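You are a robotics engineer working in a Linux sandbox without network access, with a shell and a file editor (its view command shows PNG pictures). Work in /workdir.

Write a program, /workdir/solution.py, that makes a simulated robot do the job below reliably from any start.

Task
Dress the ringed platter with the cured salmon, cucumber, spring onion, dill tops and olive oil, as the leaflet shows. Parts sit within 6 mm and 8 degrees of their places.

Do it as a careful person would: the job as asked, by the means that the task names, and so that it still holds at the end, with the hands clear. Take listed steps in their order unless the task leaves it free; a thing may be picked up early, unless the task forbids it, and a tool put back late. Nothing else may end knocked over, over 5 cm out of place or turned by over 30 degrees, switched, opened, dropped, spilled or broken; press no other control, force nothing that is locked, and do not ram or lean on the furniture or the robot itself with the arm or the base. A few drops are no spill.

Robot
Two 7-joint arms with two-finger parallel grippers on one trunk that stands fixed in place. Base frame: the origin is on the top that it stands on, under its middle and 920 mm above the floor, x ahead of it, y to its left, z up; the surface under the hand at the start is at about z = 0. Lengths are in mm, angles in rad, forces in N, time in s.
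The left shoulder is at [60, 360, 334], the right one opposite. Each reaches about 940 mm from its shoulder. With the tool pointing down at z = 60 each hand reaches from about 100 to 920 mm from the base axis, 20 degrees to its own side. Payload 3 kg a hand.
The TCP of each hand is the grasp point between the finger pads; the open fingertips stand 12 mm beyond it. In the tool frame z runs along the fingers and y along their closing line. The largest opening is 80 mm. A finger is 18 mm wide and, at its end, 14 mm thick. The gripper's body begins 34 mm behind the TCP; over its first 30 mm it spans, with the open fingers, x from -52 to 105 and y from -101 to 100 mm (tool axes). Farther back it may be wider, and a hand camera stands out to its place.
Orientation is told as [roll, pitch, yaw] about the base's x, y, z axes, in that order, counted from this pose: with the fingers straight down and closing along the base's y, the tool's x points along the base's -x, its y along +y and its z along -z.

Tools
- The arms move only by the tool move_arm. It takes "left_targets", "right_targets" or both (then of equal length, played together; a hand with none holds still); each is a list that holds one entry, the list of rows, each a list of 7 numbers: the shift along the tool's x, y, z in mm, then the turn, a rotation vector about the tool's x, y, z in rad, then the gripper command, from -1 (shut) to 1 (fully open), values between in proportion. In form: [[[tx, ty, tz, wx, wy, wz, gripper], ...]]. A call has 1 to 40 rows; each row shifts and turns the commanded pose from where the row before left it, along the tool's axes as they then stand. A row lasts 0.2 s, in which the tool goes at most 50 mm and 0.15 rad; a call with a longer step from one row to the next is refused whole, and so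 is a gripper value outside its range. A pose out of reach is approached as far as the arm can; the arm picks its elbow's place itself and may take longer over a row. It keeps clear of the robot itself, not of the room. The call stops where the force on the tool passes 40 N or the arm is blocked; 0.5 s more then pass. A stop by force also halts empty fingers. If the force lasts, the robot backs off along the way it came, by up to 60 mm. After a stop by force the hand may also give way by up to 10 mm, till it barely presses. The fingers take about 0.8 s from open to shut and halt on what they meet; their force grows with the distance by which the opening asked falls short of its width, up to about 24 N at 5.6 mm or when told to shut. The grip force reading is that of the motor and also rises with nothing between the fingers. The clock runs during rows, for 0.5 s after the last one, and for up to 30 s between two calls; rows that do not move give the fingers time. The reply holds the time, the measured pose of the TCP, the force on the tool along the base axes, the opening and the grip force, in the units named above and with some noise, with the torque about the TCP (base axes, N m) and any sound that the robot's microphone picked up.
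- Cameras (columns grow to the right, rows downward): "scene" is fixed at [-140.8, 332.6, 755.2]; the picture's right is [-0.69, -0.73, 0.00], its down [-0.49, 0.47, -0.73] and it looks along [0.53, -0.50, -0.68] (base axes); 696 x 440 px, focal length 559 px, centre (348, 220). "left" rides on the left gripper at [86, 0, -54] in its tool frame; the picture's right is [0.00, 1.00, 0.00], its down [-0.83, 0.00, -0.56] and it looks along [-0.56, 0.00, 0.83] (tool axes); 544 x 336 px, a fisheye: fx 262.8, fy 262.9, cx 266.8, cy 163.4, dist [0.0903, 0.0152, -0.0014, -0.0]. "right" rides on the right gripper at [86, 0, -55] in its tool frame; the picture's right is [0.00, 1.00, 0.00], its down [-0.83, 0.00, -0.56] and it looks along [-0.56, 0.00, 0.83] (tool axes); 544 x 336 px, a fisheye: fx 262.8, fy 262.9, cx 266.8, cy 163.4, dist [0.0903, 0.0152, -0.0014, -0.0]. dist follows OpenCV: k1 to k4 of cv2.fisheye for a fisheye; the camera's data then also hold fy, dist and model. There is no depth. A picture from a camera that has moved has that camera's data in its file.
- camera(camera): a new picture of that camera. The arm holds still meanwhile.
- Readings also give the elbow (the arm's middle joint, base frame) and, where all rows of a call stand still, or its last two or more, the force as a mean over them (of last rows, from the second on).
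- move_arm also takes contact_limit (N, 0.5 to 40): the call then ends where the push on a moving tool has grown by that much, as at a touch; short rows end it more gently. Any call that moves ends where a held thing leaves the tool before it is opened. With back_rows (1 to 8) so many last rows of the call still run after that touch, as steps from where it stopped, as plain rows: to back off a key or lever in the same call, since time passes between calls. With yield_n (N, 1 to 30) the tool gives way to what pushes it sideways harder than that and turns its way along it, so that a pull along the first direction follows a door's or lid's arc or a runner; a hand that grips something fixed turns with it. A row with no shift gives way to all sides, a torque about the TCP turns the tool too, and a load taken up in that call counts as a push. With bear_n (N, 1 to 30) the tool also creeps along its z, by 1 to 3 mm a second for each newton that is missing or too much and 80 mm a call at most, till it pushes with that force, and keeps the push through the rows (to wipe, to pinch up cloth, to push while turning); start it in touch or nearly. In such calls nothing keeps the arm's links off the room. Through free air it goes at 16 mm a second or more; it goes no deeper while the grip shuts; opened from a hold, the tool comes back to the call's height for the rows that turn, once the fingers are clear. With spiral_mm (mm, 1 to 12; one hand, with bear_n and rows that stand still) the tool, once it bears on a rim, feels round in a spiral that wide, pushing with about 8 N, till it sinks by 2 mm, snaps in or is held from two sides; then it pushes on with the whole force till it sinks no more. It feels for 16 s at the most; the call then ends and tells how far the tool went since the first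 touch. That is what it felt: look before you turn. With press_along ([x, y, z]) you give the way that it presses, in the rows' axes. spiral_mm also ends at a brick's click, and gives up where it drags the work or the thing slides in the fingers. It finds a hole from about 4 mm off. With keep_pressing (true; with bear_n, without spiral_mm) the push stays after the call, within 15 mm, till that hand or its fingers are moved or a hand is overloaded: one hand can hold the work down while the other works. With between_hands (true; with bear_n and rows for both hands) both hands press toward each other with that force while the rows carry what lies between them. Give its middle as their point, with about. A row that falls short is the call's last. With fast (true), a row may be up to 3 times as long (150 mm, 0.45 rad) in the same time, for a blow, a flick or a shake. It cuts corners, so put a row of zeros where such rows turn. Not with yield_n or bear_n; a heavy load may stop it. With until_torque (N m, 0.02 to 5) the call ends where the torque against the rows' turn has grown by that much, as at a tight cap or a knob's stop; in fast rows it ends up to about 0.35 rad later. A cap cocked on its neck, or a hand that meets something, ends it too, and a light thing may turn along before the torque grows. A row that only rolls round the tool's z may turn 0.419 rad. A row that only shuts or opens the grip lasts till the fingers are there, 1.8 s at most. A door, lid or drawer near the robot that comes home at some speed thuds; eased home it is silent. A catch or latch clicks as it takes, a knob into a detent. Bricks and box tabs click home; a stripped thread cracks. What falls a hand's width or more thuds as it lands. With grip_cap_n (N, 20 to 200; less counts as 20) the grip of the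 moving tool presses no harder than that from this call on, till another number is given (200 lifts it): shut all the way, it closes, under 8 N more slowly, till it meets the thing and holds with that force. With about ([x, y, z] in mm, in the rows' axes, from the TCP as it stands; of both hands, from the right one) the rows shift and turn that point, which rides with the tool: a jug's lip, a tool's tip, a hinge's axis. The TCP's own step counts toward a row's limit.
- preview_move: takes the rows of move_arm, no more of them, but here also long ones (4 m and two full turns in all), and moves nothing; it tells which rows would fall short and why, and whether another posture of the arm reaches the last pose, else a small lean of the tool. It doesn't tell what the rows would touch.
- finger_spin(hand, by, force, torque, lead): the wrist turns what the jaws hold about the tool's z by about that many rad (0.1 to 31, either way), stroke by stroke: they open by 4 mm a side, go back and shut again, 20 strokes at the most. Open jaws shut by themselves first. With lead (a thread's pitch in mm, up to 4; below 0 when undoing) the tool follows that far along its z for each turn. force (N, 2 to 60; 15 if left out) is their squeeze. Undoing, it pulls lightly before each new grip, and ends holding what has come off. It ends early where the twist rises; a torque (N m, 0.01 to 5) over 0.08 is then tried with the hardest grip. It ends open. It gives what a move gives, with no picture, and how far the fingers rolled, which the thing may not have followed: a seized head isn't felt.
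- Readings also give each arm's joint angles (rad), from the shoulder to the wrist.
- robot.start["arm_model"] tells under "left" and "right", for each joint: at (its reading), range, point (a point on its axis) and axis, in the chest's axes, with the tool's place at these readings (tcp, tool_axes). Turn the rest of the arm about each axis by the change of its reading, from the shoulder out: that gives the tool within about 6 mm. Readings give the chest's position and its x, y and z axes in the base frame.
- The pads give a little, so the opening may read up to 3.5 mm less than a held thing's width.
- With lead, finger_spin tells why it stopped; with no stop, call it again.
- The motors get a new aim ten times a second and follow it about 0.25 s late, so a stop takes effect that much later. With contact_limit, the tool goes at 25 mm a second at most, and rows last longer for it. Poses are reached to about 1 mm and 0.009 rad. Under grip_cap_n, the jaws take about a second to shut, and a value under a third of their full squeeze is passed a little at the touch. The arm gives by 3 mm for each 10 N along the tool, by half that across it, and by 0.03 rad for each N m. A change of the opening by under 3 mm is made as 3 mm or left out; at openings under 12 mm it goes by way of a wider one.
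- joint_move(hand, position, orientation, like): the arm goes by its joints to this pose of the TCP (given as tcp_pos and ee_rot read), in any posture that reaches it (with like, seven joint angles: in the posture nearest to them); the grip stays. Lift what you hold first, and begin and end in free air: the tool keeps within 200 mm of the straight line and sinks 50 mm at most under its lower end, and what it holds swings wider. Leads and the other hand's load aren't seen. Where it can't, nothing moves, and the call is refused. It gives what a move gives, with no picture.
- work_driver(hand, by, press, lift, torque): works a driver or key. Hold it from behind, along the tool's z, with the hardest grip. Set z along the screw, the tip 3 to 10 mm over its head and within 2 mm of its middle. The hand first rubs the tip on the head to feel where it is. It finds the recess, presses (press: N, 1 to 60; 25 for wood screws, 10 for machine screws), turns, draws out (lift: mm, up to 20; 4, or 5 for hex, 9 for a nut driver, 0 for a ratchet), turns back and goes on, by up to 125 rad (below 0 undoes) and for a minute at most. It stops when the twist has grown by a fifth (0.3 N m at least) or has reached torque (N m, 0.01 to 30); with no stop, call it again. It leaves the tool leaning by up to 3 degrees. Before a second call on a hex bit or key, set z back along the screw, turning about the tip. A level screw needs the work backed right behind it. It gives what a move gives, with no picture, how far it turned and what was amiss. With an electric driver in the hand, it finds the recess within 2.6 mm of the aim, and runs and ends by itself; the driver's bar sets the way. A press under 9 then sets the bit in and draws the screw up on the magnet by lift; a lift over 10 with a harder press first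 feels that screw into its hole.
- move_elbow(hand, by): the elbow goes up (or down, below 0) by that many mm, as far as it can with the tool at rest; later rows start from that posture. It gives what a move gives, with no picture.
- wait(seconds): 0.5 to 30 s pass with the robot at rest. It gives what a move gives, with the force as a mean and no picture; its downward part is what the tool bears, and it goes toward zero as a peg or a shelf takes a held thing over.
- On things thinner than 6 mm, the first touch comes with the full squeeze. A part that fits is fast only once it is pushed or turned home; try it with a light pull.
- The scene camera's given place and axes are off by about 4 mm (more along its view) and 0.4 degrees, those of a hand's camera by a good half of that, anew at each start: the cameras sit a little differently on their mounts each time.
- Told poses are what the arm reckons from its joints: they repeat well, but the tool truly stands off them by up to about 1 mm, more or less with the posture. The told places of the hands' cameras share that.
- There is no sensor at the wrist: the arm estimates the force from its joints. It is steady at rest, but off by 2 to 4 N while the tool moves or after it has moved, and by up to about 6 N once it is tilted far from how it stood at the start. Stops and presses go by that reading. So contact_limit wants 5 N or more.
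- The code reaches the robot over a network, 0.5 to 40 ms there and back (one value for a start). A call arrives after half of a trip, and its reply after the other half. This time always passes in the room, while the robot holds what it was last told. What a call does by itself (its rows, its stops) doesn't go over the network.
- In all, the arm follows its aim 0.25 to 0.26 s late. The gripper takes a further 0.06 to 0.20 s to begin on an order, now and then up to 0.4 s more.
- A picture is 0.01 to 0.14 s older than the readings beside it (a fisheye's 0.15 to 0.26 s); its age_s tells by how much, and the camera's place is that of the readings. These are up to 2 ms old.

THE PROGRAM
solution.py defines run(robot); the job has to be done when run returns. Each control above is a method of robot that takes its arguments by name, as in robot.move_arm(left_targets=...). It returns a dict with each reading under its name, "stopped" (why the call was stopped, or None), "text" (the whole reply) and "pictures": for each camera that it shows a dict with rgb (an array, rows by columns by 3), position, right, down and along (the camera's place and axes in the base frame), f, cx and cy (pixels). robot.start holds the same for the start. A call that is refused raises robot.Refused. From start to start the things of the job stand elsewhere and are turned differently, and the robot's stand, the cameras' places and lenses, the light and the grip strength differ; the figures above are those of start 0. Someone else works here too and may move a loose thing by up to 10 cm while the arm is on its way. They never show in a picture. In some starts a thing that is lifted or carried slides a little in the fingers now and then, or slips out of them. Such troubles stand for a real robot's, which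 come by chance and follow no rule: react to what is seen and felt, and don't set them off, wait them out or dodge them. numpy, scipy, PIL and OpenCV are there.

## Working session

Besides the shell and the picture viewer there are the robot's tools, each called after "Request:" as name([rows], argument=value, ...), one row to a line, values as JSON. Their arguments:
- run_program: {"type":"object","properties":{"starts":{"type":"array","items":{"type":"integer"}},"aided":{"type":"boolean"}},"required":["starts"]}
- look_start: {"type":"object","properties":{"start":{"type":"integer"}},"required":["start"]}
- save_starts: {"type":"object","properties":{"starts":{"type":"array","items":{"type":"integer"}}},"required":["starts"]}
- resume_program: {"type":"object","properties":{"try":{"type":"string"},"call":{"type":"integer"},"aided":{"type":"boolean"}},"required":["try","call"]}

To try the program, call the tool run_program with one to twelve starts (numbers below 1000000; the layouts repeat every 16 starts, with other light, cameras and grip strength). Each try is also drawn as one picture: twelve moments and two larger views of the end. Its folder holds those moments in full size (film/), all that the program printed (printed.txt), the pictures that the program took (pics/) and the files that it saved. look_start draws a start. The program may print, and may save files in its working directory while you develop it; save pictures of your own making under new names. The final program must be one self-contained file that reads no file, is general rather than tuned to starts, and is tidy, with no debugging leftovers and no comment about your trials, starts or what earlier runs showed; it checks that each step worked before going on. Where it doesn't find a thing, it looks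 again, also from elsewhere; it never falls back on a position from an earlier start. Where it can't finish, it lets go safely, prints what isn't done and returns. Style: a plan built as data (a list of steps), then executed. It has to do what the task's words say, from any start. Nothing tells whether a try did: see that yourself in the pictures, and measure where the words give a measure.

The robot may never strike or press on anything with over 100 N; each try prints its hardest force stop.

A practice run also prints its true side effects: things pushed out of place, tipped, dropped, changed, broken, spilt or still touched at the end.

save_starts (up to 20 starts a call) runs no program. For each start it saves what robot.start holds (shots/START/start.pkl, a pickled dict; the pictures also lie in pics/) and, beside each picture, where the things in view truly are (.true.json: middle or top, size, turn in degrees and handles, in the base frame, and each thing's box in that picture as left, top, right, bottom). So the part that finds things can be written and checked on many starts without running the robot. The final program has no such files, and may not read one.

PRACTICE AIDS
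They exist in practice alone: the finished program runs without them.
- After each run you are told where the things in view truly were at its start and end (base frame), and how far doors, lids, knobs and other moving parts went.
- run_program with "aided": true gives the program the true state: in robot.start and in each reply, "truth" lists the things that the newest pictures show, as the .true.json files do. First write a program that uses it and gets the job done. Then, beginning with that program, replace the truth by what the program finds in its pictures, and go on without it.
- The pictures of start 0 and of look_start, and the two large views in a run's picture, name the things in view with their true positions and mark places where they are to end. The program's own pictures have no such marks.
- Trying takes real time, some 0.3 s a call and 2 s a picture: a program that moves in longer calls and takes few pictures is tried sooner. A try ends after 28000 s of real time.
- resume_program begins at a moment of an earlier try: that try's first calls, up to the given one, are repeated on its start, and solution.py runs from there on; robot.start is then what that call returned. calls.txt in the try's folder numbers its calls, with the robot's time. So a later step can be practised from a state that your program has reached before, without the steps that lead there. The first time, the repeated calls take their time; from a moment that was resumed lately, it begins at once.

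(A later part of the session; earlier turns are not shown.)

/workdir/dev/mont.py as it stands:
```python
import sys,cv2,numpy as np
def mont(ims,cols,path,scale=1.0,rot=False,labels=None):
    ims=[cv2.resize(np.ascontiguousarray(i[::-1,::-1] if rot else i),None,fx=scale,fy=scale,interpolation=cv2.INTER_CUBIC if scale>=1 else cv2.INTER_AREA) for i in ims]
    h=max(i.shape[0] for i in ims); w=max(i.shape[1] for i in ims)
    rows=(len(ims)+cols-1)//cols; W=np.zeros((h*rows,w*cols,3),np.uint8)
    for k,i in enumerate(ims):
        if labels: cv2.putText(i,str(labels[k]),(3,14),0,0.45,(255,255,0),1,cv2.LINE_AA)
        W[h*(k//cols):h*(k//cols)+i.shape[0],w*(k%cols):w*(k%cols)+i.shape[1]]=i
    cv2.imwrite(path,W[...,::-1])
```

```bash
cd /workdir/dev; cat src/52_fit.py src/54_detect.py
```

```text
# ---------------------------------------------------------------- measuring a part

# How far a guess may be off: sideways, in height, in tilt; and how far to search for edges.
Doubt = namedtuple("Doubt", "sideways height tilt reaches")
ROUGH = Doubt(12.0, 4.0, 20 * DEG, (9, 6, 4, 2.5, 2))
CLOSE = Doubt(4.0, 4.0, 12 * DEG, (5, 3, 2))
LEVEL = Doubt(8.0, 0.02, 0.02 * DEG, (5, 3, 2))
HELD = Doubt(3.0, 3.0, 6 * DEG, (7, 5, 3, 2))
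SLID = Doubt(2.0, 2.0, 0.02 * DEG, (7, 5, 3, 2))
SOCKETED = Doubt(4.0, 0.02, 1 * DEG, (4, 2))
Edges = namedtuple("Edges", "points spots normals weights")


def silhouette(part, view):
    """Points of the part's frame that outline its colour in the view, and their pixel normals."""
    points = np.vstack([circle(radius, height, 40) for height, radius in part.kind.outline])
    spots = view.project(carried(part.frame, points)).astype(np.float32)
    if part.kind is OIL:
        seen = [cv2.pointPolygonTest(spots[40:] if k < 40 else spots[:40], spot.tolist(), False) > 0
                for k, spot in enumerate(spots)]
        if sum(seen) < 8:
            return np.zeros((0, 3)), np.zeros((0, 2))
        points, spots = points[seen], spots[seen]
    hull = cv2.convexHull(spots, returnPoints=False)[:, 0]
    hull = np.r_[hull, hull[0]]
    way = np.r_[0, np.cumsum(norm(np.diff(spots[hull], axis=0)))]
    marks = np.linspace(0, way[-1], 72, endpoint=False)
    piece = np.searchsorted(way, marks, "right") - 1
    normals = unit(spots[hull[piece + 1]] - spots[hull[piece]])[:, ::-1] * [1, -1]
    points = np.stack([np.interp(marks, way, column) for column in points[hull].T], -1)
    real = points[:, 2] < (part.kind.outline[-1][0] - 0.1 if part.kind.slender else np.inf)
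    return points[real], normals[real]


def colour_edges(part, view, reach):
    """Where the part's colour ends, searched across its expected outline."""
    points, normals = silhouette(part, view)
    spots = view.project(carried(part.frame, points))
    size = view.pixel_size(part.middle)
    steps = np.arange(-int(2 * reach / size) - 8, int(2 * reach / size) + 9) / 2
    lines = spots[:, None] + steps[:, None] * normals[:, None]
    kernel = np.r_[np.ones(6), 0, -np.ones(6)] / 6

    def filtered(values, weights):
        return ndimage.correlate1d(values, weights, axis=1, mode="nearest")

    colours = sample(view.rgb, lines)
    if part.kind is ONION:  # its stalk fades from green to white
        contrast = norm(filtered(np.sqrt(colours / view.lens.white), kernel))
        fall = filtered(sample(view.mask("stalk"), lines), kernel.clip(0)) * np.tanh(4 * contrast)
    else:
        fall = filtered(sample(view.mask(part.kind.colour), lines), kernel)
    best = (fall * (1 - 0.5 * (steps / steps[-1]) ** 2)).argmax(1)
    change = norm(ndimage.gaussian_filter1d(colours, 1.2, axis=1, order=1))
    change = change ** 4 * np.exp(-((steps - steps[best, None] + 0.3) / 1.7) ** 2) + 1e-12
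    spots = spots + ((change * steps).sum(1) / change.sum(1))[:, None] * normals
    return Edges(points, spots, normals, ramp(fall[np.arange(len(best)), best], 0.25, 0.6))


def rim_band(part, view, reach):
    """Where the bright rim on top of a cup or dish is seen."""
    height, radius, width = part.kind.rim
    outward = circle(1.0, 0, 48)
    steps = np.arange(-reach - width, reach + width + 0.01, 0.25)
    lines = view.project(carried(part.frame, outward[:, None] * (radius + steps)[:, None]
                                 + height * UP))
    level = np.sqrt(sample(view.rgb, lines) @ ([0.0, 0.4, 0.6] / view.lens.white))
    rise = ndimage.gaussian_filter1d(level, 2.0, order=1, mode="nearest")
    half = round(2 * width)
    band = np.sqrt(np.maximum(rise[:, :-2 * half], 0) * np.maximum(-rise[:, 2 * half:], 0))
    band *= 1 - 0.5 * (steps[half:-half] / steps[half]) ** 2
    spots = lines[np.arange(len(lines)), half + band.argmax(1)]
    ring = lines[:, len(steps) // 2]
    along = unit(np.roll(ring, 1, 0) - np.roll(ring, -1, 0))
    return Edges(radius * outward + height * UP, spots, along[:, ::-1] * [1, -1],
                 ramp(band.max(1), 0.004, 0.015))


def seen_edges(part, view, scene, reach, but):
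    """All edges of the part that nothing hides in the view."""
    found = [colour_edges(part, view, reach)]
    if part.kind.rim and angle_between(view.eye - part.at(part.kind.height), part.axis) < 62 * DEG:
        found.append(rim_band(part, view, reach))
    edges = Edges(*(np.concatenate(column) for column in zip(*found)))
    points = carried(part.frame, edges.points)
    clear = view.shows(points) & view.shows(points, edges.spots)
    clear &= ~scene.hides(points, view.eye, but)
    if part.kind is DILL and part.tilt < 45 * DEG:
        clear &= ~scene.green_behind(points, view.eye, but)
    return Edges(*(column[clear] for column in edges))


def fit(guess, views, scene, doubt, but=()):
    """The part as the views show it, and the share of its edges that bear this out."""
    scales = np.array([doubt.sideways, doubt.sideways, doubt.height, doubt.tilt, doubt.tilt])
    across = guess.frame[:3, :2]

    def changed(values):
        change = values * scales
        spin = rotation_matrix(across @ change[3:])
        return pose(guess.middle + change[:3], spin) @ pose(-guess.middle)

    def misses(values, seen):
        frame = changed(values)
        return np.concatenate([((view.project(carried(frame, edges.points)) - edges.spots)
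                                * edges.normals).sum(-1) / blur for view, edges, blur in seen])

    values = np.zeros(5)
    for reach in doubt.reaches:
        part, seen = guess.moved(changed(values)), []
        back = inverse(changed(values)) @ part.frame
        for view in views:
            edges = seen_edges(part, view, scene, reach, but)
            blur = np.hypot(0.7, 0.6 / view.pixel_size(part.middle))
            seen.append((view, edges._replace(points=carried(back, edges.points)), blur))
        if sum(len(edges.points) for _, edges, _ in seen) < 12:
            return guess, 0.0
        weights = np.concatenate([edges.weights for _, edges, _ in seen])
        for _ in range(4):
            miss = misses(values, seen)
            slopes = np.stack([misses(values + 0.01 * e, seen) - miss for e in np.eye(5)], 1) / 0.01
            trust = 0.2 * weights / (1 + (miss / (0.6 * reach)) ** 2)
            values = values - np.linalg.solve(slopes.T * trust @ slopes + np.eye(5),
                                              slopes.T * trust @ miss + values)
    agreement = weights * np.exp(-(misses(values, seen) / 2) ** 2)
    return guess.moved(changed(values)), agreement.mean()


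def agreeing_edges(part, agreement, views, scene):
    """How many edges bear out a fitted part; its agreement says little where few are in sight."""
    return agreement * sum(len(seen_edges(part, view, scene, 2, ()).points) for view in views)


def overlaps(parts, views, scene, but=()):
    """How well each of some accounts of one part covers the patch of its colour, from 0 to 1."""
    shared, joint = np.zeros(len(parts)), np.full(len(parts), 1e-6)
    for view in views:
        drawn = np.zeros((len(parts), *view.rgb.shape[:2]), np.uint8)
        for image, part in zip(drawn, parts):
            crown = [circle(radius, height, 12) for height, radius in part.kind.crown]
            for points in [silhouette(part, view)[0], np.reshape(crown, (-1, 3))]:
                points = carried(part.frame, points)
                points = points[scene.rack_distance(points) > -1]
                if len(points):
                    spots = (8 * view.project(points)).astype(np.int32)
                    cv2.fillConvexPoly(image, cv2.convexHull(spots), 1, shift=3)
        size = view.pixel_size(parts[0].middle)
        window = cv2.dilate(drawn.max(0), np.ones((3, 3)), iterations=1 + int(9 / size))
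        window = (window * view.unexplained(scene, but) > 0) & (view.clear_depth > 1000)
        seen, drawn = view.mask(parts[0].kind.colour)[window], drawn[:, window]
        shared += size * np.minimum(drawn, seen).sum(1)
        joint += size * np.maximum(drawn, seen).sum(1)
    return shared / joint
# ---------------------------------------------------------------- finding parts

VOXEL = 4.0
FAIR_AGREEMENT = 0.45
TO_BUSHY_SIDE = turn(UP, 30 * DEG)  # from the belly of an upright dill top
# Points on the stem and on the boldest sprigs of a dill top, with x toward its bushy side.
SPRIGS = np.array([
    (0, 0, 30), (0, 0, 32), (0, 0, 34), (0, 0, 36), (0, 0, 38), (0, 0, 40), (0, 0, 42), (3, 1, 43),
    (-2, 0, 45), (0, -2, 45), (5, 2, 46), (-5, 3, 48), (-2, -4, 48), (11, 1, 52), (13, 1, 55),
    (-6, -7, 55), (1, -7, 55), (-5, 2, 56), (-6, -9, 57), (-8, -7, 57), (2, -9, 57), (6, -5, 57),
    (8, -1, 58), (-7, -11, 59), (-7, 1, 59), (-4, 2, 59), (1, 8, 60), (3, -12, 61), (8, -2, 61),
    (-11, -7, 61), (1, 1, 62), (-1, -8, 62), (-5, 2, 63), (1, 9, 63), (-1, 3, 63), (3, 2, 64),
    (4, -14, 64), (2, -4, 64), (6, -16, 64), (6, 10, 64), (-2, 9, 65), (1, 4, 65), (2, -14, 66),
    (1, -2, 67), (8, -17, 68), (5, 0, 68), (1, -13, 69), (1, 5, 69)])
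# The pads find only a few holds on a dill top's head. Each is known by the opening, by how far the
# stem lies off its middle and by the degrees of its slew; narrow ones tell where the belly is.
DILL_HOLDS = {(30.0, 0.9, 1): None, (30.0, -1.0, -2): None, (28.3, 1.8, 2): None,
              (25.0, -0.5, 20): -55, (26.8, -3.3, 2): 65, (24.5, 0.0, -14): 150,
              (28.3, -1.2, -2): 155}


def carve(views, points, colour, scene):
    """How surely each point lies in something of the colour that is none of the known parts."""
    flat = points.reshape(-1, 3)
    hits, misses, open_ = np.zeros(len(flat)), np.zeros(len(flat)), np.arange(len(flat))
    for view in views:
        spots = view.project(flat[open_])
        shown = view.shows(flat[open_], spots)
        weight = sample(view.unexplained(scene), spots[shown])
        value = sample(cv2.dilate(view.mask(colour), np.ones((2, 2))), spots[shown] + 0.5)
        hits[open_[shown]] += weight * value
        misses[open_[shown]] += weight * (1 - value)
        open_ = open_[misses[open_] < 3.5 + 2 * hits[open_]]
    return (hits / (hits + misses + 0.01) * ramp(hits, 1.0, 1.5)).reshape(points.shape[:-1])


def best_views(views, point, count=5):
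    """Views that show the surroundings of the point from near by and from different sides."""
    around = point + circle(22, 0, 8)
    worth = np.array([view.shows(around).mean() ** 2 / view.pixel_size(point) for view in views])
    lines = np.array([view.eye - point for view in views])
    chosen = []
    while len(chosen) < count and worth.max() > 0.01:
        chosen.append(views[worth.argmax()])
        worth *= ramp(angle_between(lines, lines[worth.argmax()]), 0, 30 * DEG)
    return chosen


def face_colours(part, views, height, radii):
    """Colours on rings across the part at that height, from the view that faces them best."""
    outward = part.axis * np.sign(height - part.kind.height / 2)
    points = carried(part.frame, circle(np.array(radii)[:, None, None], height, 36))
    facing = [np.cos(angle_between(view.eye - part.middle, outward)) * view.shows(points).mean()
              for view in views]
    view = views[np.argmax(facing)]
    return sample(view.rgb, view.project(points)) * 100 / view.lens.white


def paleness(part, views):
    """How pale the green on top of the part is: a cup's cut face is, a curl's skin is not."""
    _, g, b = np.moveaxis(face_colours(part, views, 25, (15, 17, 19, 21)), -1, 0)
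    return np.median((b / (g + 5) * (b < 0.9 * g)).max(0))


def is_striped(part, views):
    """Whether the skin of a lying part is peeled in stripes, as a cup's is."""
    upward = unit(UP - part.axis * part.axis[2]) * part.kind.radius
    wall = part.middle + turn(part.axis, np.arange(-60, 61, 5) * DEG) @ upward
    shade = np.log(consensus(views, wall, lambda view: view.rgb[..., 1]) + 4)
    return np.abs(shade[5:] - shade[:-5]).mean() > 0.38


def turned_round(part):
    return Part(part.kind, part.at(part.kind.outline[-1][0]), -part.axis)


def flat_end_down(part, views):
    """A lying salmon roll or cup, with its foot at the end that is smooth."""
    roughness = [np.log(face_colours(part, views, height, (7, 9, 11))[..., 0] + 6).std()
                 for height, _ in part.kind.outline]
    return part if roughness[0] < roughness[1] else turned_round(part)


def drooping(part, views, scene, but):
    """A dill top in the rack, leaning to the side to which its head spreads."""
    sides = unit(np.cross(UP, [view.eye - part.middle for view in views]))
    steps, offsets = np.arange(-22, 23), []
    for view, side in zip(views, sides):
        points = part.at(np.arange(45, 95)[:, None, None]) + steps[:, None] * side
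        green = sample(view.mask("green") * view.unexplained(scene, but), view.project(points))
        offsets.append((green @ steps).sum() / (green.sum() + 1))
    axis = unit(UP + 3 * DEG * unit(np.linalg.lstsq(sides, offsets, rcond=0.1)[0]))
    return Part(part.kind, part.at(28) - 28 * axis, axis)


def settled(part, views, scene, but=()):
    """A part that seems to stand level or in the rack, taken as standing exactly so."""
    if part.kind.slender:
        if part.tilt < 25 * DEG:
            foot = np.r_[part.middle[:2], RACK_FLOOR]
            if scene.rack_distance(foot[None])[0] < 0:
                part = fit(Part(part.kind, foot, UP), views, scene, SOCKETED, but)[0]
                return drooping(part, views, scene, but) if part.kind is DILL else part
        return part
    ground = scene.support(part.foot[None])[0]
    uneven = np.ptp(scene.support(np.array([part.foot, part.at(part.kind.height)])))
    lying = np.r_[part.middle[:2], ground + part.kind.outline[0][1]]
    if abs(part.axis[2]) < 0.2 and norm(part.middle - lying) < 4 and not uneven:
        axis = unit(part.axis * [1, 1, 0])
        return Part(part.kind, lying - axis * part.kind.height / 2, axis)
    level = np.ptp(scene.support(part.foot + circle(0.3 * part.kind.radius, 0, 8))) == 0
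    if part.tilt > (10 if level else 6) * DEG or abs(part.foot[2] - ground) > 3.5:
        return part
    if scene.support(part.foot + circle(part.kind.radius - 2, 0, 16)).max() > ground:
        return part
    return fit(Part(part.kind, np.r_[part.middle[:2], ground], UP), views, scene, LEVEL, but)[0]


def round_part_at(middle, kind, views, scene):
    """The best account of a round part at about that place, and how well it agrees."""
    def attempt(kind, axis):
        rise = (kind.radius - kind.height / 2) * (1 - axis[2]) * UP
        return fit(Part(kind, middle + rise - axis * kind.height / 2, axis), views, scene, ROUGH)

    part, agreement = attempt(kind, UP)
    if kind is CURL:
        cup, as_cup = attempt(CUP, UP)
        if paleness(part, views) + as_cup - agreement > 0.22:
            part, agreement = cup, as_cup
    if kind is SALMON or kind is CURL and agreement < 0.55:
        lying = max((attempt(kind, axis) for axis in circle(1.0, 0, 8)[:4]), key=lambda f: f[1])
        if lying[1] > agreement + 0.04:
            part, agreement = lying
    if part.tilt > 130 * DEG:
        part = turned_round(part)
    if kind is CURL and part.tilt > 60 * DEG:
        part.kind = CUP if is_striped(part, views) else CURL
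    return part, agreement


def find_round_parts(views, scene, points, kind):
    """Enter in the scene the parts of the kind's colour and size that it lacks."""
    filled = carve(views, points, kind.colour, scene) * scene.may_hold_part(points)
    sides = np.array([1.25 * kind.radius, 1.25 * kind.radius, 4 if kind is OIL else 16]) / VOXEL
    if kind is OIL:
        sides[:2] = 4
    solid = ndimage.uniform_filter(filled, sides.round()) > 0.68
    score = ndimage.gaussian_filter(filled, kind.radius / VOXEL / 2, mode="constant") * solid
    raised = points[..., 2] - scene.support(points[:, :, :1]) - kind.height / 2
    score *= np.where(np.abs(raised) < 6, 2, 1)
    while score.max() > 0:
        index = np.unravel_index(score.argmax(), score.shape)
        middle = points[index] - UP * (raised[index] if abs(raised[index]) < 6 else 0)
        score *= norm((points - middle) * [1, 1, 0.4]) > 1.3 * kind.radius
        part, agreement = round_part_at(middle, kind, best_views(views, middle), scene)
        if agreement > FAIR_AGREEMENT and scene.has_room_for(part):
            scene.parts.append(part)


def longest_streak(filled, points):
    """The two ends of the best filled straight line of voxels, or None."""
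    seeds = np.argwhere(filled > 0.6)
    if not len(seeds):
        return None
    seeds = seeds[::1 + len(seeds) // 1500]
    ways = upward_directions(300)
    soft = 0.7 * filled + 0.3 * ndimage.gaussian_filter(filled, 1.0)

    def along(seed, way, steps):
        index = seed[..., None, :] + way[..., None, :] * steps[:, None]
        return ndimage.map_coordinates(soft, np.moveaxis(index, -1, 0), order=1)

    score = along(seeds[:, None], ways, np.linspace(-6.5, 6.5, 10)).mean(-1)
    k, j = np.unravel_index(score.argmax(), score.shape)
    if score[k, j] < 0.33:
        return None
    steps = np.arange(0, 14, 0.5)
    ends = [sign * steps[np.cumsum(along(seeds[k], sign * ways[j], steps) - 0.3).argmax()]
            for sign in (-1, 1)]
    return [points[tuple(seeds[k])] + VOXEL * end * ways[j] for end in ends]


def find_parts_in_rack(views, scene, points):
    """Enter in the scene the parts in the holes of the rack that it lacks."""
    for foot in carried(scene.rack, np.array([(x, 0, RACK_FLOOR) for x in RACK_HOLES])):
        stalk = foot + circle(1.5, 0, 4) + UP * np.arange(26, 56, 3)[:, None, None]
        if (norm(points[..., 0, :] - foot).min() < 10 and scene.has_room_for(Part(ONION, foot, UP))
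                and carve(views, stalk, "green", scene).mean() > 0.5):
            near = best_views(views, foot + 40 * UP)
            guesses = [fit(Part(kind, foot, UP), near, scene, SOCKETED)[0]
                       for kind in (ONION, DILL)]
            cover = overlaps(guesses, near, scene)
            if cover.max() > 0.25:
                scene.parts.append(guesses[cover.argmax()])


def find_slender_parts(views, scene, points):
    """Enter in the scene the onion brushes and dill tops that it lacks."""
    filled = carve(views, points, "green", scene) * scene.may_hold_part(points)
    while (ends := longest_streak(filled, points)) is not None:
        middle, axis = np.mean(ends, 0), unit(ends[1] - ends[0] + 1e-3 * UP)
        near = best_views(views, middle)
        guesses = [Part(kind, head - way * (kind.height + 1), way) for kind in (ONION, DILL)
                   for head, way in zip(ends, (-axis, axis))]
        guesses = [fit(guess, near, scene, ROUGH)[0] for guess in guesses]
        guesses = [replace(guess, foot=guess.at(shift)) for guess in guesses
                   for shift in range(-32, 25, 4)]
        cover = overlaps(guesses, near, scene)
        part, agreement = fit(guesses[cover.argmax()], near, scene, CLOSE)
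        streak = Part(ONION, middle - axis * ONION.height / 2, axis)
        filled *= streak.distance(points) > 1
        if agreement > FAIR_AGREEMENT and scene.has_room_for(part):
            scene.parts.append(part)
            left = filled > 0.1
            filled[left] = carve(views, points[left], "green", scene)


def find_fallen_dill(views, scene, points):
    """Enter in the scene a dill top that lies among the parts on the platter.

    There only its bluer green tells it apart: first its head, then the stem that leaves it.
    """
    def filled(places):
        return consensus(views, places, lambda view: cv2.dilate(view.mask("dill"), None), 0.3) ** 2

    free = (scene.support(points) == PLATTER_FLOOR) & (np.abs(points[..., 2] - 32) < 23)
    free[free] = sum(view.shows(points[free]) for view in views) > 2
    for part in scene.parts:
        if part.kind is not OIL:
            free[free] = part.distance(points[free]) > 6 * part.kind.slender
    bulk = np.zeros(free.shape)
    bulk[free] = filled(points[free])
    bulk = ndimage.gaussian_filter(bulk, 1.8)
    if bulk.max() < 0.2:
        return
    head = points.reshape(-1, 3)[bulk.argmax()]
    heads = points[norm(points - head) < 6]
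    axes = np.vstack([sign * upward_directions(600) for sign in (-1, 1)])
    stem = filled(heads[:, None, None] - axes[:, None] * np.arange(28, 57, 4)[:, None]).mean(-1)
    k, j = np.unravel_index(stem.argmax(), stem.shape)
    guess = Part(replace(DILL, colour="dill"), heads[k] - 58 * axes[j], axes[j])
    part, agreement = fit(guess, best_views(views, head), scene, CLOSE, scene.parts)
    if min(stem[k, j], agreement) > 0.35 and scene.has_room_for(part):
        scene.parts.append(replace(part, kind=DILL))


def find_parts(views, scene, low, high):
    """Enter in the scene all parts between two corners of the counter that it lacks."""
    points = np.stack(np.mgrid[low[0]:high[0]:VOXEL, low[1]:high[1]:VOXEL, 2:96:VOXEL], -1)
    known = len(scene.parts)
    for kind in (CURL, SALMON, OIL):
        find_round_parts(views, scene, points, kind)
    if scene.rack is not None:
        find_parts_in_rack(views, scene, points)
    find_slender_parts(views, scene, points)
    for part in scene.parts[known:]:
        measure(part, views, scene)
    for part in scene.parts[known:][::-1]:
        if not scene.has_room_for(part):
            scene.parts.remove(part)
    find_fallen_dill(views, scene, points)


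def is_gone(part, views, scene):
    """Whether a view has a free sight of where the part was, and does not show it there."""
    if part.kind.slender:
        core = np.array([part.at(h) for h in np.linspace(4, 0.85 * part.kind.height, 16)])
    else:
        height = part.kind.outline[0][0] + 3 if part.kind is OIL else 0.75 * part.kind.height
        core = carried(part.frame, circle(0.55 * part.kind.radius, height, 16))
    shares = []
    for view in views:
        free = view.shows(core) & ~scene.hides(core, view.eye, [part])
        if free.sum() > 5:
            mask = cv2.dilate(view.mask(part.kind.colour), np.ones((5, 5)))
            shares.append(sample(mask, view.project(core[free])).mean())
    return bool(shares) and np.mean(shares) < 0.6


def belly_in_hand(load, gap):
    """The way to a held dill top's belly, which has not always lain underneath."""
    felt = np.array([gap, load.at(58)[1], load.axis[1] / DEG])
    bearing = DILL_HOLDS[min(DILL_HOLDS, key=lambda hold: norm((felt - hold) / (0.7, 0.5, 6)))]
    if bearing is None:
        return load.belly
    return turn(load.axis, bearing * DEG) @ unit(np.cross(np.eye(3)[1], load.axis))


def bushy_side(dill):
    return unit(TO_BUSHY_SIDE @ dill.belly * [1, 1, 0])


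def measure(part, views, scene):
    """Bring a part of the scene up to date, and tell whether the views bear it out."""
    views = best_views(views, part.middle)
    found, agreement = fit(part, views, scene, CLOSE, [part])
    if agreement < FAIR_AGREEMENT:
        return False
    found = settled(found, views, scene, [part])
    part.foot, part.axis = found.foot, found.axis
    return True


def measure_seated(part, views, scene):
    """The same for a part that was set into another; a slender one can only tip in its hole."""
    found, agreement = fit(part, views, scene, LEVEL, [part])
    needed = 0.3 if part.kind is OIL else FAIR_AGREEMENT  # its rim hardly shows against white
    if agreement < needed or is_gone(part, views, scene):
        return False
    if part.kind.slender:
        part.axis = unit(found.at(part.kind.outline[-1][0] - 4) - part.foot)
    else:
        part.foot = found.foot
    return True


def centre_on_top(roll, views):
    """Set a seated roll's place right by its bright top; the shade round it looks red as well."""
    shifts = 0.25 * np.mgrid[-16:17, -16:17, :1].reshape(3, -1).T
    top = circle(np.arange(6.5, 12)[:, None, None], 21, 36).reshape(-1, 3)
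    flesh = consensus(views, roll.foot + shifts[:, None] + top,
                      lambda view: view.mask("red") * view.rgb[..., 0])
    roll.foot = roll.foot + shifts[np.argmax(flesh @ norm(top[:, :2]))]


def match_sprigs(dill, views):
    """Turn and tip a dill top about where it is, till its sprigs lie on streaks in the views."""
    random = np.random.default_rng(0)
    head, sprigs = pose(dill.at(50), swing(UP, dill.axis)), SPRIGS - 50 * UP
    streaks = {view: view.mask("sprig") - cv2.GaussianBlur(view.mask("sprig"), (0, 0), 2.2)
               for view in views}

    def frames(changes):
        """The head, shifted along its three axes and turned about them."""
        x, y, z = (turn(axis, changes[..., 3 + k] * DEG) for k, axis in enumerate(np.eye(3)))
        return head @ pose(changes[..., :3], x @ y @ z)

    def climb(changes, spread, count):
        for _ in range(7):
            tries = changes + spread * random.normal(size=(count, *changes.shape))
            scores = consensus(views, carried(frames(tries), sprigs), streaks.get).mean(-1)
            best = np.take_along_axis(tries, np.argsort(-scores, 0)[:count // 10, :, None], 0)
            changes, spread = best.mean(0), (spread + best.std(0)) / 2
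        return changes[[scores.max(0).argmax()]]

    spins = np.outer(np.arange(0, 360, 20), np.eye(6)[5])
    rough = climb(spins, np.array([1.2, 1.2, 0.7, 3.5, 3.5, 10]), 100)
    frame = frames(climb(rough, np.array([0.5, 0.5, 0.5, 1.5, 1.5, 2.5]), 300))[0]
    dill.axis, dill.belly = frame[:3, 2], frame[:3, :3] @ TO_BUSHY_SIDE[0]
    dill.foot = frame[:3, 3] - 50 * dill.axis


def measure_planted(dill, roll, views):
    """Bring a dill top in a roll up to date, and tell whether the views show it there."""
    offsets = np.mgrid[-22:23, -22:23, 44:66].reshape(3, -1).T
    leaves = np.prod([sample(view.mask("leaf"), view.project(roll.foot + offsets))
                      for view in views], 0)
    head = leaves @ offsets / (leaves.sum() + 1)
    if leaves.sum() < 300 or norm(head[:2]) > 13:
        return False
    dill.foot, dill.axis = roll.foot, unit(head + 8 * UP)
    match_sprigs(dill, views)
    return True
```

```bash
cd /workdir/dev; cat t138.py; cat rl.py; cat mk.sh; cat k.sh
```

```text
from rl import *
f=lib.fit
def ft(g,v,s,d,b=()):
    r=f(g,v,s,d,b)
    if norm(g.middle[:2]-P[:2])<30: print('  fit',pp(g),'->',pp(r[0]),round(r[1],2))
    return r
lib.fit=ft;T=[]
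for name,ks,P in (('074_start288',(110,111,112),(258,-53,23)),('074_start276',(78,79,80),(183,3,21)),('074_start276',(81,82,83),(183,3,21))):
    R=Pics(name);P=np.array(P,float);sc=R.scene();vs=[R.view(k) for k in ks]
    sc.parts=[p for p in sc.parts if norm(p.middle-P)>45];print(name,sc.support(P[None]))
    n=len(sc.parts);find_parts(vs,sc,P[:2]-125,P[:2]+125);print([pp(p) for p in sc.parts[n:]])
    for v in vs:
        c=v.project(P[None])[0];T.append(cv2.resize(cv2.getRectSubPix(v.rgb,(100,100),tuple(c)),(330,330),interpolation=cv2.INTER_CUBIC))
cv2.imwrite('../v/a.png',np.vstack([np.hstack(T[i:i+3]) for i in (0,3,6)])[...,::-1])
"load the log of a dev run"
import pickle,glob,numpy as np,cv2,lib
from lib import *
from data import crop,overlay,compare
from mont import mont
np.set_printoptions(precision=1,suppress=True,linewidth=200)
KINDS={k.name:k for k in (OIL,CUP,CURL,SALMON,ONION,DILL)}
def cooked(r): return r and Part(KINDS[r[0]],r[1],r[2],step=None if r[3] is None else PLAN[r[3]])
def pp(p): return f'{p.kind.name[-4:]} {p.middle} t{p.tilt/DEG:.0f}' if p else 'None'
class Run:
    def __init__(s,name):
        s.dir=sorted(glob.glob(f'/workdir/runs/*{name}' if '_' in str(name) else f'/workdir/runs/*_start{name}'))[-1]
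        s.L,s.sc,s.cal=pickle.load(open(s.dir+'/log.pkl','rb'));s.lens={}
        for f in sorted(glob.glob(s.dir+'/log_*.pkl')): s.L+=pickle.load(open(f,'rb'))
    def view(s,k):
        e=s.L[k];p=dict(e['picture'],rgb=cv2.imdecode(e['picture']['rgb'],1))
        if e['side'] not in s.lens:
            l=s.lens[e['side']]=Lens(p);l.correction,l.white=s.cal[e['side']]
        return View(p,s.lens[e['side']],e['tool'],e['gap'],e['bodies'])
    def scene(s,k=None):
        d=dict(s.sc);d['parts']=[cooked(r) for r in (d['parts'] if k is None else s.L[k]['parts'])]
        return Scene(**{k:v for k,v in d.items() if k in Scene.__dataclass_fields__})
    def where(s,tag): return [k for k,e in enumerate(s.L) if tag in e['tag']]
    def truth(s,k,p):
        T=[t for t in s.L[k]['truth'] if t['name'][-4:]==p.kind.name[-4:] and norm(p.middle-t['centre'])<30]
        return min(T,key=lambda t:norm(p.middle-t['centre'])) if T else None
    def cook(s,k):
        "a Cook on a kinematic stand-in, in the state of view k"
        import sim
        n=int(s.dir.split('start')[-1]);rb=sim.Fake(n);rb.note=print;e=s.L[k]
        Arm.has_grip=lambda s:True;c=Cook(rb,PLAN);cols=c.scene.columns;vars(c.scene).update(vars(s.scene(k)));c.scene.columns=cols
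        for a in c.arms:
            d=e['arms'][a.side];rb.d[a.side+'_finger_gap']=d['gap'];a.read(rb.put(a.side,d['q']));a.load=cooked(d['load']);a.opening=d['opening'];a.asked_gap=min(d['gap'],80)
        return c
class Pics(Run):
    "a dev run whose views come from the saved pictures"
    def __init__(s,name):
        Run.__init__(s,name);s.files=sorted(glob.glob(s.dir+'/pics/*.png'),key=lambda f:int(f.split('/')[-1].split('_')[0]))[3:]
    def view(s,k):
        import json
        f=s.files[k];side=f[:-4].split('_')[-1];p=json.load(open(f[:-3]+'json'));p['rgb']=cv2.imread(f)[...,::-1].copy()
        if side not in s.lens:
            l=s.lens[side]=Lens(p);l.correction,l.white=s.cal[side]
        mount=camera_pose(dict(position=[86,0,-54],right=[0,1,0],down=[-.83,0,-.56],along=[-.56,0,.83]))
        return View(p,s.lens[side],camera_pose(p)@inverse(mount),80,[])
#!/bin/bash
# usage: mk.sh out file...   joins the source parts
out=$1; shift
python3 - "$out" "$@" <<'P'
import sys
open(sys.argv[1],'w').write('\n\n'.join(open(f).read().rstrip('\n')+'\n' for f in sys.argv[2:]))
P
#!/bin/bash
# k.sh run kindword [exclude]: the log of the steps with that word
awk -v w="$2" '/ == /{on=index($0,w)} on' /workdir/runs/$1/dev.txt | grep -v -E "setback in|fit take|changed by as|the force on the tool changed|sweep|move short \[[- ]*[01]\.[0-9 ][- ]*[01]\.[0-9 ][- ]*[01]\.[0-9 ]?\]|${3:-zzzz}" | sed -E 's/ +/ /g; s/^ ?[0-9]+ //; s/\[ /[/g; s/fit measure_load moved/ML/; s/fit measure_seated moved/MS/; s/\] \[[-0-9. ]*\]$/]/; s/(T[0-9]+) \[.*/\1/; s/PRINT the [a-z ]* on /P /; s/ n 1[0-9]$//' | python3 -c "
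import sys,re
last=''
for l in sys.stdin:
    l=l.rstrip();m=re.search(r'squeeze ask (\S+) gap (\S+) F (\S+)',l)
    if m: print(' '+'/'.join(m.groups()),end='');continue
    if ' ML ' in l and l.split()[:2]==last.split()[:2]: continue
    print('\n'+l[:120],end='');last=l
print()"
```

```bash
cd /workdir/dev; cat src/85_cook.py
```

```text
# ---------------------------------------------------------------- dressing the platter

# A part of this kind goes on that ring (None: the middle one), into that part, at that height.
Step = namedtuple("Step", "kind ring into level")
CUP_RINGS, CURL_RINGS = (0, 2, 4), (1, 3, 5)
CUP_FLOOR = PLATTER_FLOOR + 9.0
PLAN = [
    Step(OIL, None, None, PLATTER_FLOOR),
    *(Step(CUP, ring, None, PLATTER_FLOOR) for ring in CUP_RINGS),
    *(Step(CURL, ring, None, PLATTER_FLOOR) for ring in CURL_RINGS),
    *(Step(SALMON, ring, CUP, CUP_FLOOR) for ring in CUP_RINGS),
    *(Step(ONION, ring, CURL, PLATTER_FLOOR) for ring in CURL_RINGS),
    *(Step(DILL, ring, SALMON, CUP_FLOOR) for ring in CUP_RINGS),
]
ATTEMPTS, RAISINGS = 9, 4
HOVER = 7.0   # how far above its receiver a part waits to be lined up
PLACE_TOLERANCE, TILT_TOLERANCE = 5.5, 7 * DEG  # those asked for, less the error of measuring
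# A dill top that is let go in the middle of its hole falls askew, so its stem is laid along the
# hole's wall on its bushy side. Roll and cup are set off the other way to make up for that.
DILL_OFFSET = 4.0
SET_OFF = {CUP: 1.2, SALMON: 4.0}
DILL_PLAY = 2.4     # how far the stem can stand off the middle of the hole
LOW_HOVER = 2.0     # how far above the floor a roll or a dill top is moved aside
SHOWING_SPOTS = [(150, 0, 150), (150, 60, 160), (100, 30, 200), (60, 90, 200)]  # from the platter
SAFE_GRIP = 1.2     # the least grip force with which a dill top is carried over the platter
GENTLE_STEP = 3.05  # the least step by which the fingers open


def describe(step):
    ring = "the middle ring" if step.ring is None else f"ring {step.ring + 1}"
    return f"the {step.kind.name} on {ring}"


class Cook:
    """Carries out the steps of a plan."""

    def __init__(self, robot, plan):
        self.scene = Scene()
        self.arms = right, left = [Arm(robot, side, self.scene) for side in ("right", "left")]
        right.other, left.other = left, right
        self.lookout = Lookout(self.arms, self.scene)
        self.attempts = dict.fromkeys(plan, 0)

    def carry_out(self):
        self.lookout.survey()
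        while due := self.due_steps():
            self.attempt(due[0])
            if not self.due_steps():
                self.straighten_dill()
                self.lookout.look_over_platter()

    def due_steps(self):
        return [step for step, attempts in self.attempts.items()
                if attempts < ATTEMPTS and not self.is_done(step)
                and (step.into is None or self.receiver(step))]

    def is_done(self, step):
        return any(part.step == step for part in self.scene.parts)

    def shortcomings(self):
        return [step for step in self.attempts if not any(
            part.step == step and self.fulfils(part, step) for part in self.scene.parts)]

    def receiver(self, step):
        return next((part for part in self.scene.parts
                     if part.step and part.step[:2] == (step.into, step.ring)), None)

    def place(self, step):
        """Where the leaflet wants the foot of the step's part."""
        offset = 0 if step.ring is None else RING_CIRCLE * heading(step.ring * np.pi / 3)
        return carried(self.scene.platter, (offset + step.level * UP)[None])[0]

    def aim(self, step):
        return self.place(step) + SET_OFF.get(step.kind, 0) * self.scene.platter[:3, 0]

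    def seat(self, step):
        """Where the foot has to go to enter its receiver."""
        receiver = self.receiver(step)
        if receiver is None:
            return Seat(self.aim(step), RING_TOP - step.level)
        top = receiver.at(receiver.kind.height)
        foot = np.r_[top[:2], step.level]
        belly = unit(self.place(step) - foot - self.scene.platter[:3, 0])
        return Seat(foot, top[2] - step.level, belly if step.kind is DILL else None)

    def fulfils(self, part, step):
        off = part.middle - self.place(step) - part.kind.height / 2 * UP
        return norm(off[:2]) < PLACE_TOLERANCE and off[2] < 3 and part.tilt < TILT_TOLERANCE

    def occupant(self, step):
        """The loose part that stands in the step's place, freshly measured, or None."""
        for part in self.scene.loose_parts(step.kind):
            if (norm(part.foot - self.place(step)) < 15
                    and measure_seated(part, self.lookout.views_round(part.middle), self.scene)):
                return part
        return None

    def can_seat(self, arm, step):
        return (arm.load.kind is step.kind
                and find_delivery(arm, arm.q, arm.load, arm.opening, self.seat(step)) is not None)

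    def attempt(self, step):
        self.attempts[step] += 1
        if any(arm.load and not self.can_seat(arm, step) for arm in self.arms):
            self.empty_hands()
        try:
            holder = next((arm for arm in self.arms if arm.load), None) or self.fetch(step)
            if holder:
                self.deliver(holder, step)
        except Setback as setback:
            print(f"{describe(step)}: {setback}")
            self.notice_losses(step)
            if self.attempts[step] % 3 == 0:
                self.empty_hands()

    def fetch(self, step):
        """Get a part for the step into a hand that can seat it, and return that arm.

        Returns None if a part turns out to sit in the step's place already.
        """
        if step.kind is DILL:
            self.lookout.measure_from_above(self.receiver(step))
        seat = self.seat(step)
        near = seat.foot
        for _ in range(4):
            part = self.occupant(step) or self.lookout.find(step.kind, near)
            if self.fulfils(part, step):
                part.step = step
                return None
            part.failures += 1
            grasp = self.choose_grasp(part, seat)
            self.take(part, grasp)
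            if grasp.goal is seat:
                return grasp.arm
            near = self.put_down(grasp.arm, grasp.goal).middle
        raise Setback("it does not come to lie handy")

    def choose_grasp(self, part, seat):
        """The best grasp; with narrower margins only for a part that has had its other chances."""
        for cramped in (False, True)[:1 + (part.failures > 2)]:
            self.scene.cramped = cramped
            if grasp := plan_grasp(self.arms, part, seat):
                return grasp
        raise Setback(f"no hand can take the {part.kind.name} where it is")

    def grip(self, part, grasp):
        """Close the fingers on the part. Returns the free tool pose from which they came."""
        arm, scene, name = grasp.arm, self.scene, part.kind.name
        arm.take_the_floor()
        arm.travel(grasp.approach.posture)
        view, top = arm.look(), arm.tool
        seen, agreement = fit(part, [view], scene, LEVEL, [part])
        shift = (seen.middle - part.middle) * (agreement > FAIR_AGREEMENT)
        if part.kind.slender:  # one view tells its place only across the line of sight
            across = unit(np.cross(part.axis, view.eye - part.middle) * [1, 1, 0])
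            shift = across * (shift @ across)
        if is_gone(part, [view], scene) or norm(shift) > 5:
            raise Setback(f"the {name} is not where it was")
        target = shifted(grasp.approach.tool, shift)
        try:
            arm.set_gap(grasp.holds.opening)
            arm.move(shifted(target, unit(grasp.approach.way) * (part.kind.radius + 15)))
            if arm.move(target) > 2:
                raise Setback(f"the fingers met something on their way to the {name}")
            arm.squeeze(grasp.holds)
        except Setback:
            arm.move(top)
            raise
        part.foot = part.foot + shift
        return top

    def take(self, part, grasp):
        arm = grasp.arm
        arm.shunned.append(grasp.approach.tool)  # unless it works out
        top = self.grip(part, grasp)
        arm.load, arm.opening = centred(part.moved(inverse(arm.tool))), grasp.holds.opening
        self.scene.parts.remove(part)
        arm.move(top)
        arm.check_grip()
        arm.shunned.pop()

    def bring(self, arm, goal):
        """Carry the load to the free point above the goal."""
        delivery = find_delivery(arm, arm.q, arm.load, arm.opening, goal)
        if delivery is None:
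            raise Setback(f"the {arm.side} hand cannot set its part down as it holds it")
        arm.take_the_floor()
        arm.travel(delivery.posture)
        arm.check_grip()
        return delivery

    def release(self, arm, way, gently):
        while gently and arm.asked_gap < arm.opening - 2 * GENTLE_STEP:
            arm.set_gap(arm.asked_gap + GENTLE_STEP)
            arm.rest()
        arm.set_gap(arm.opening)
        arm.move(shifted(arm.tool, way))
        arm.set_gap(80)

    def let_go(self, arm, way):
        """Open the fingers, draw back, and enter the part in the scene."""
        part, arm.load = arm.load.moved(arm.tool), None
        self.scene.parts.append(part)
        self.release(arm, way, gently=part.kind is DILL)
        return part

    def put_down(self, arm, goal):
        delivery = self.bring(arm, goal)
        arm.move(delivery.tool)
        return self.let_go(arm, delivery.way)

    def deliver(self, arm, step):
        """Seat the load, with the other hand's camera helping, and check the result."""
        seat, watchers = self.seat(step), []
        if step.kind is DILL:
            if not self.show_load(arm) or arm.grip_force < SAFE_GRIP and self.attempts[step] < 3:
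                self.empty_hands()
                raise Setback("it did not sit well in the fingers")
            arm.load.belly = belly_in_hand(arm.load, arm.gap)
        delivery = self.bring(arm, seat)
        try:
            if step.kind is DILL:
                self.plant(arm, step, delivery.tool)
            else:
                watchers = self.post_watcher(arm, delivery, seat.foot + (seat.depth + 10) * UP)
                self.insert(arm, step, delivery.tool, watchers)
        except Setback:
            if not arm.has_grip():
                arm.set_gap(arm.opening)
            arm.move(shifted(delivery.tool, delivery.way))
            raise
        if not self.verify(self.let_go(arm, delivery.way), step, watchers):
            raise Setback("it does not sit in its place")

    def show_load(self, arm):
        """Hold the load up beyond the platter, and measure it with both cameras at right angles."""
        spots = self.scene.platter[:3, 3] + SHOWING_SPOTS
        own_side = np.sign(arm.chain.shoulder[1])
        tools = np.concatenate([Seat(spot, 0).tools(arm, arm.load)[0] for spot in spots])
        costs = 12 * angle_between(tools[:, :3, 0] * [1, 1, 0], heading(own_side * 40 * DEG)) ** 2
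        arm.take_the_floor()
        arm.travel_to_any(tools, costs + np.linspace(0, 6, len(tools)))
        arm.check_grip()
        across = arm.tool[:3, 1] * -np.sign(own_side * arm.tool[1, 1])
        arm.other.go_to_see(arm.load.moved(arm.tool).at(20), 190, 88 * DEG, (), [across])
        return self.measure_load(arm, [arm.look(), arm.other.look()])

    def post_watcher(self, arm, delivery, point):
        """Aim the other hand's camera at the point, from its own side. Returns who can see it."""
        watcher, watchers = arm.other, [arm]
        side = unit((watcher.chain.shoulder - point) * [1, 1, 0])
        across = arm.tool[:3, 1] * np.sign(arm.tool[:3, 1] @ side)
        near_by = (watcher.tool[:3, 3] - point) * [1, 1, 0]
        arm.claimed = arm.chain.follow(arm.q[None], -delivery.way, 2)[0][0]
        for distance, slant, toward in ((240, 60, side + 0.7 * across), (280, 45, side),
                                        (380, 50, near_by)):
            with suppress(Setback):
                watcher.go_to_see(point, distance, slant * DEG, (), [toward])
                watchers.append(watcher)
                break
        arm.claimed = []
        return watchers

    def insert(self, arm, step, planned, watchers):
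        """Line the load up just above its receiver, and lower it in."""
        height = (self.seat(step).depth + HOVER) * UP
        for _ in range(4):
            arm.check_grip()
            views = self.lookout.platter_views(watchers)
            self.measure_load(arm, views)
            target = self.line_up(arm, step, planned, views)
            correction = norm((shifted(target, height) - arm.tool)[:3, 3])
            arm.move(shifted(target, height))
            if correction < 2.5:
                break
        if step.kind is ONION:
            foot = arm.load.foot
            arm.move(shifted(target, height - 2 * HOVER * UP))
            self.measure_load(arm, self.lookout.platter_views(watchers))
            if norm(arm.load.foot - foot) > 5:
                raise Setback("it has missed the hole")
        if step.kind is SALMON:
            self.lower(arm, shifted(target, LOW_HOVER * UP))
            target = shifted(target, self.aim(step) - self.seat(step).foot)
            arm.move(shifted(target, LOW_HOVER * UP))
        self.lower(arm, target)

    def plant(self, arm, step, planned):
        """Lower a dill top into its roll by stages, as long as it stays put in the fingers."""
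        seat = self.seat(step)
        for height in (2 * HOVER, HOVER / 2):
            target = self.line_up(arm, step, planned, [arm.look()])
            arm.move(shifted(target, (seat.depth + height) * UP))
        for height in (seat.depth - HOVER, LOW_HOVER):
            arm.check_unshifted()
            self.lower(arm, shifted(target, height * UP))
        self.stand_against_wall(arm, target, step, bushy_side(arm.load.moved(target)))
        arm.check_grip()

    def lower(self, arm, target):
        short = arm.move(target)
        arm.check_grip()
        if short > 2.5:
            raise Setback(f"it stopped {short:.0f} mm above its seat")

    def stand_against_wall(self, arm, centred_tool, step, side):
        """Slide a dill top's foot to the wall of its hole, plant it, and let the head follow.

        If that would leave it far from its place, its stem first draws the roll along.
        """
        foot = self.seat(step).foot
        miss = self.place(step) - foot - DILL_OFFSET * side
        if norm(miss) > 3:
            centred_tool, foot = shifted(centred_tool, miss), foot + miss
            arm.move(shifted(centred_tool, DILL_PLAY * unit(miss) + LOW_HOVER * UP))
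        foot_first = pose(foot + DILL_OFFSET * side, turn(unit(np.cross(side, UP)), DEG))
        target = foot_first @ pose(-foot) @ centred_tool
        for shift in (LOW_HOVER * UP, -1.5 * UP, side - 1.5 * UP):
            arm.move(shifted(target, shift))

    def line_up(self, arm, step, planned, views):
        """The tool pose near `planned` that seats the load, if the views show its receiver."""
        receiver = self.receiver(step)
        with_load = replace(self.scene, parts=self.scene.parts + [arm.load.moved(arm.tool)])
        if receiver and is_gone(receiver, views, with_load):
            receiver.step = None
            raise Setback(f"the {receiver.kind.name} is not where it was")
        rotation = swing(planned[:3, :3] @ arm.load.axis, UP) @ planned[:3, :3]
        foot = self.seat(step).foot + 0.7 * UP
        target = pose(foot - rotation @ arm.load.foot, rotation)
        change = inverse(planned) @ target
        if (norm(change[:3, 3]) > 15 or norm(rotation_vector(change[:3, :3])) > 14 * DEG
                or not arm.fits_at(target)):
            raise Setback("it has shifted in the fingers")
        return target

    def measure_load(self, arm, views):
        """Bring up to date how the part sits in the fingers, and tell whether it was seen there.

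        It may have slid, swung between the pads, or slewed toward one of them.
        """
        tool, guess = arm.tool, arm.load.moved(arm.tool)
        precise = guess.kind.slender and len(views) > 1
        held, agreement = found = fit(guess, views, self.scene, HELD if precise else SLID)
        if agreement < 0.3 or not precise and norm(held.middle - guess.middle) < 2.5:
            held = guess
        if agreement < (0.6 if precise else 0.3):
            closing = np.eye(3)[1]
            slews = np.array([-25, 0, 25] if guess.kind is DILL else [0]) * DEG
            turns = (turn(closing, np.arange(-60, 61, 15) * DEG)[:, None]
                     @ turn(unit(np.cross(closing, arm.load.axis)), slews)).reshape(-1, 3, 3)
            frames, doubt, needed = tool @ pose(rotation=turns), ROUGH, 0.6
            if guess.kind is OIL:  # it hangs level, and can only have slid down
                frames, doubt, needed = [shifted(tool, -12 * UP)], SLID, 0.35
            fits = [fit(arm.load.moved(frame), views, self.scene, doubt) for frame in frames]
            counts = [agreeing_edges(part, share, views, self.scene) * (share > needed)
                      for part, share in fits]
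            if max(counts) > agreeing_edges(*found, views, self.scene) + 35:
                held, agreement = fits[np.argmax(counts)]
        arm.load = held.moved(inverse(tool))
        return agreement > 0.45

    def verify(self, part, step, watchers=()):
        """Count the step as done if the part is seen to sit in its place, at once or close by.

        A dill top only has to be in its roll; it is straightened at the end.
        """
        def sits(views):
            return measure_seated(part, views, self.scene) and self.fulfils(part, step)

        receiver = self.receiver(step)
        if step.kind is DILL:
            close_views = self.lookout.views_of_planted(receiver)
            measure_seated(receiver, close_views, self.scene)
            part.step = step if measure_planted(part, receiver, close_views) else None
        elif (watchers and sits(self.lookout.platter_views(watchers))
              or sits(close_views := self.lookout.views_round(part.middle))):
            part.step = step
        elif receiver:
            measure_seated(receiver, close_views, self.scene)
        return self.is_done(step)

    def straighten_dill(self):
        """Raise the dill tops that lean or stand aside. Handling one can shake the others."""
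        def planted():
            return [part for part in self.scene.parts
                    if part.kind is DILL and part.step and self.receiver(part.step)]

        unchecked = planted()
        while unchecked:
            dill = unchecked.pop()
            if not self.verify(dill, dill.step) or self.fulfils(dill, dill.step):
                continue
            dill.failures += 1
            if dill.failures <= RAISINGS:
                with suppress(Setback):
                    self.stand_up(dill)
                unchecked = sorted(planted(), key=lambda part: part is dill)

    def stand_up(self, dill):
        """Take a dill top by its head and plant it anew, without drawing it out."""
        arm, approach, holds, _, _ = plan_regrip(self.arms, dill)
        arm.take_the_floor()
        arm.travel(approach.posture)
        tool, arm.opening = approach.tool, holds.opening
        raising = pose(self.seat(dill.step).foot, swing(dill.axis, UP)) @ pose(-dill.foot)
        arm.set_gap(holds.opening)
        with suppress(Setback):
            if arm.move(tool) < 2:
                arm.squeeze(holds)
                self.stand_against_wall(arm, raising @ tool, dill.step, bushy_side(dill))
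        self.release(arm, approach.way, gently=True)

    def notice_losses(self, step):
        """Look for any part that has left the fingers, and for the platter if it has moved."""
        if self.lookout.platter_lost:
            self.lookout.find_platter_again()
        for arm in self.arms:
            if arm.load and not arm.has_grip():
                fallen, arm.load = arm.load.moved(arm.tool), None
                arm.set_gap(80)
                with suppress(Setback):
                    if not self.has_fallen_into_place(fallen, step):
                        self.lookout.search_round(fallen.middle)

    def has_fallen_into_place(self, fallen, step):
        part = replace(fallen, foot=self.seat(step).foot, axis=UP)
        self.scene.parts.append(part)
        with suppress(Setback):
            self.verify(part, step)
        if part.step is None:
            self.scene.parts.remove(part)
        return self.is_done(step)

    def empty_hands(self):
        """Set down what the hands hold: on a free spot, or else right where they are."""
        for arm in self.arms:
            for standing in (True, False):
                if arm.load and not (standing and arm.load.kind.slender):
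                    with suppress(Setback):
                        self.put_down(arm, Stopover(free_spots(arm, arm.load), standing))
            if arm.load:
                way = arm.headroom() * UP
                arm.move(shifted(arm.tool, -way))
                self.let_go(arm, way)

    def step_back(self):
        self.empty_hands()
        for arm in self.arms:
            with suppress(Setback):
                arm.take_the_floor()


def run(robot):
    cook = Cook(robot, PLAN)
    try:
        cook.carry_out()
    except Setback as setback:
        print(f"Stopping: {setback}")
    cook.step_back()
    for step in cook.shortcomings():
        print("May not sit true:" if cook.is_done(step) else "Not done:", describe(step))
```

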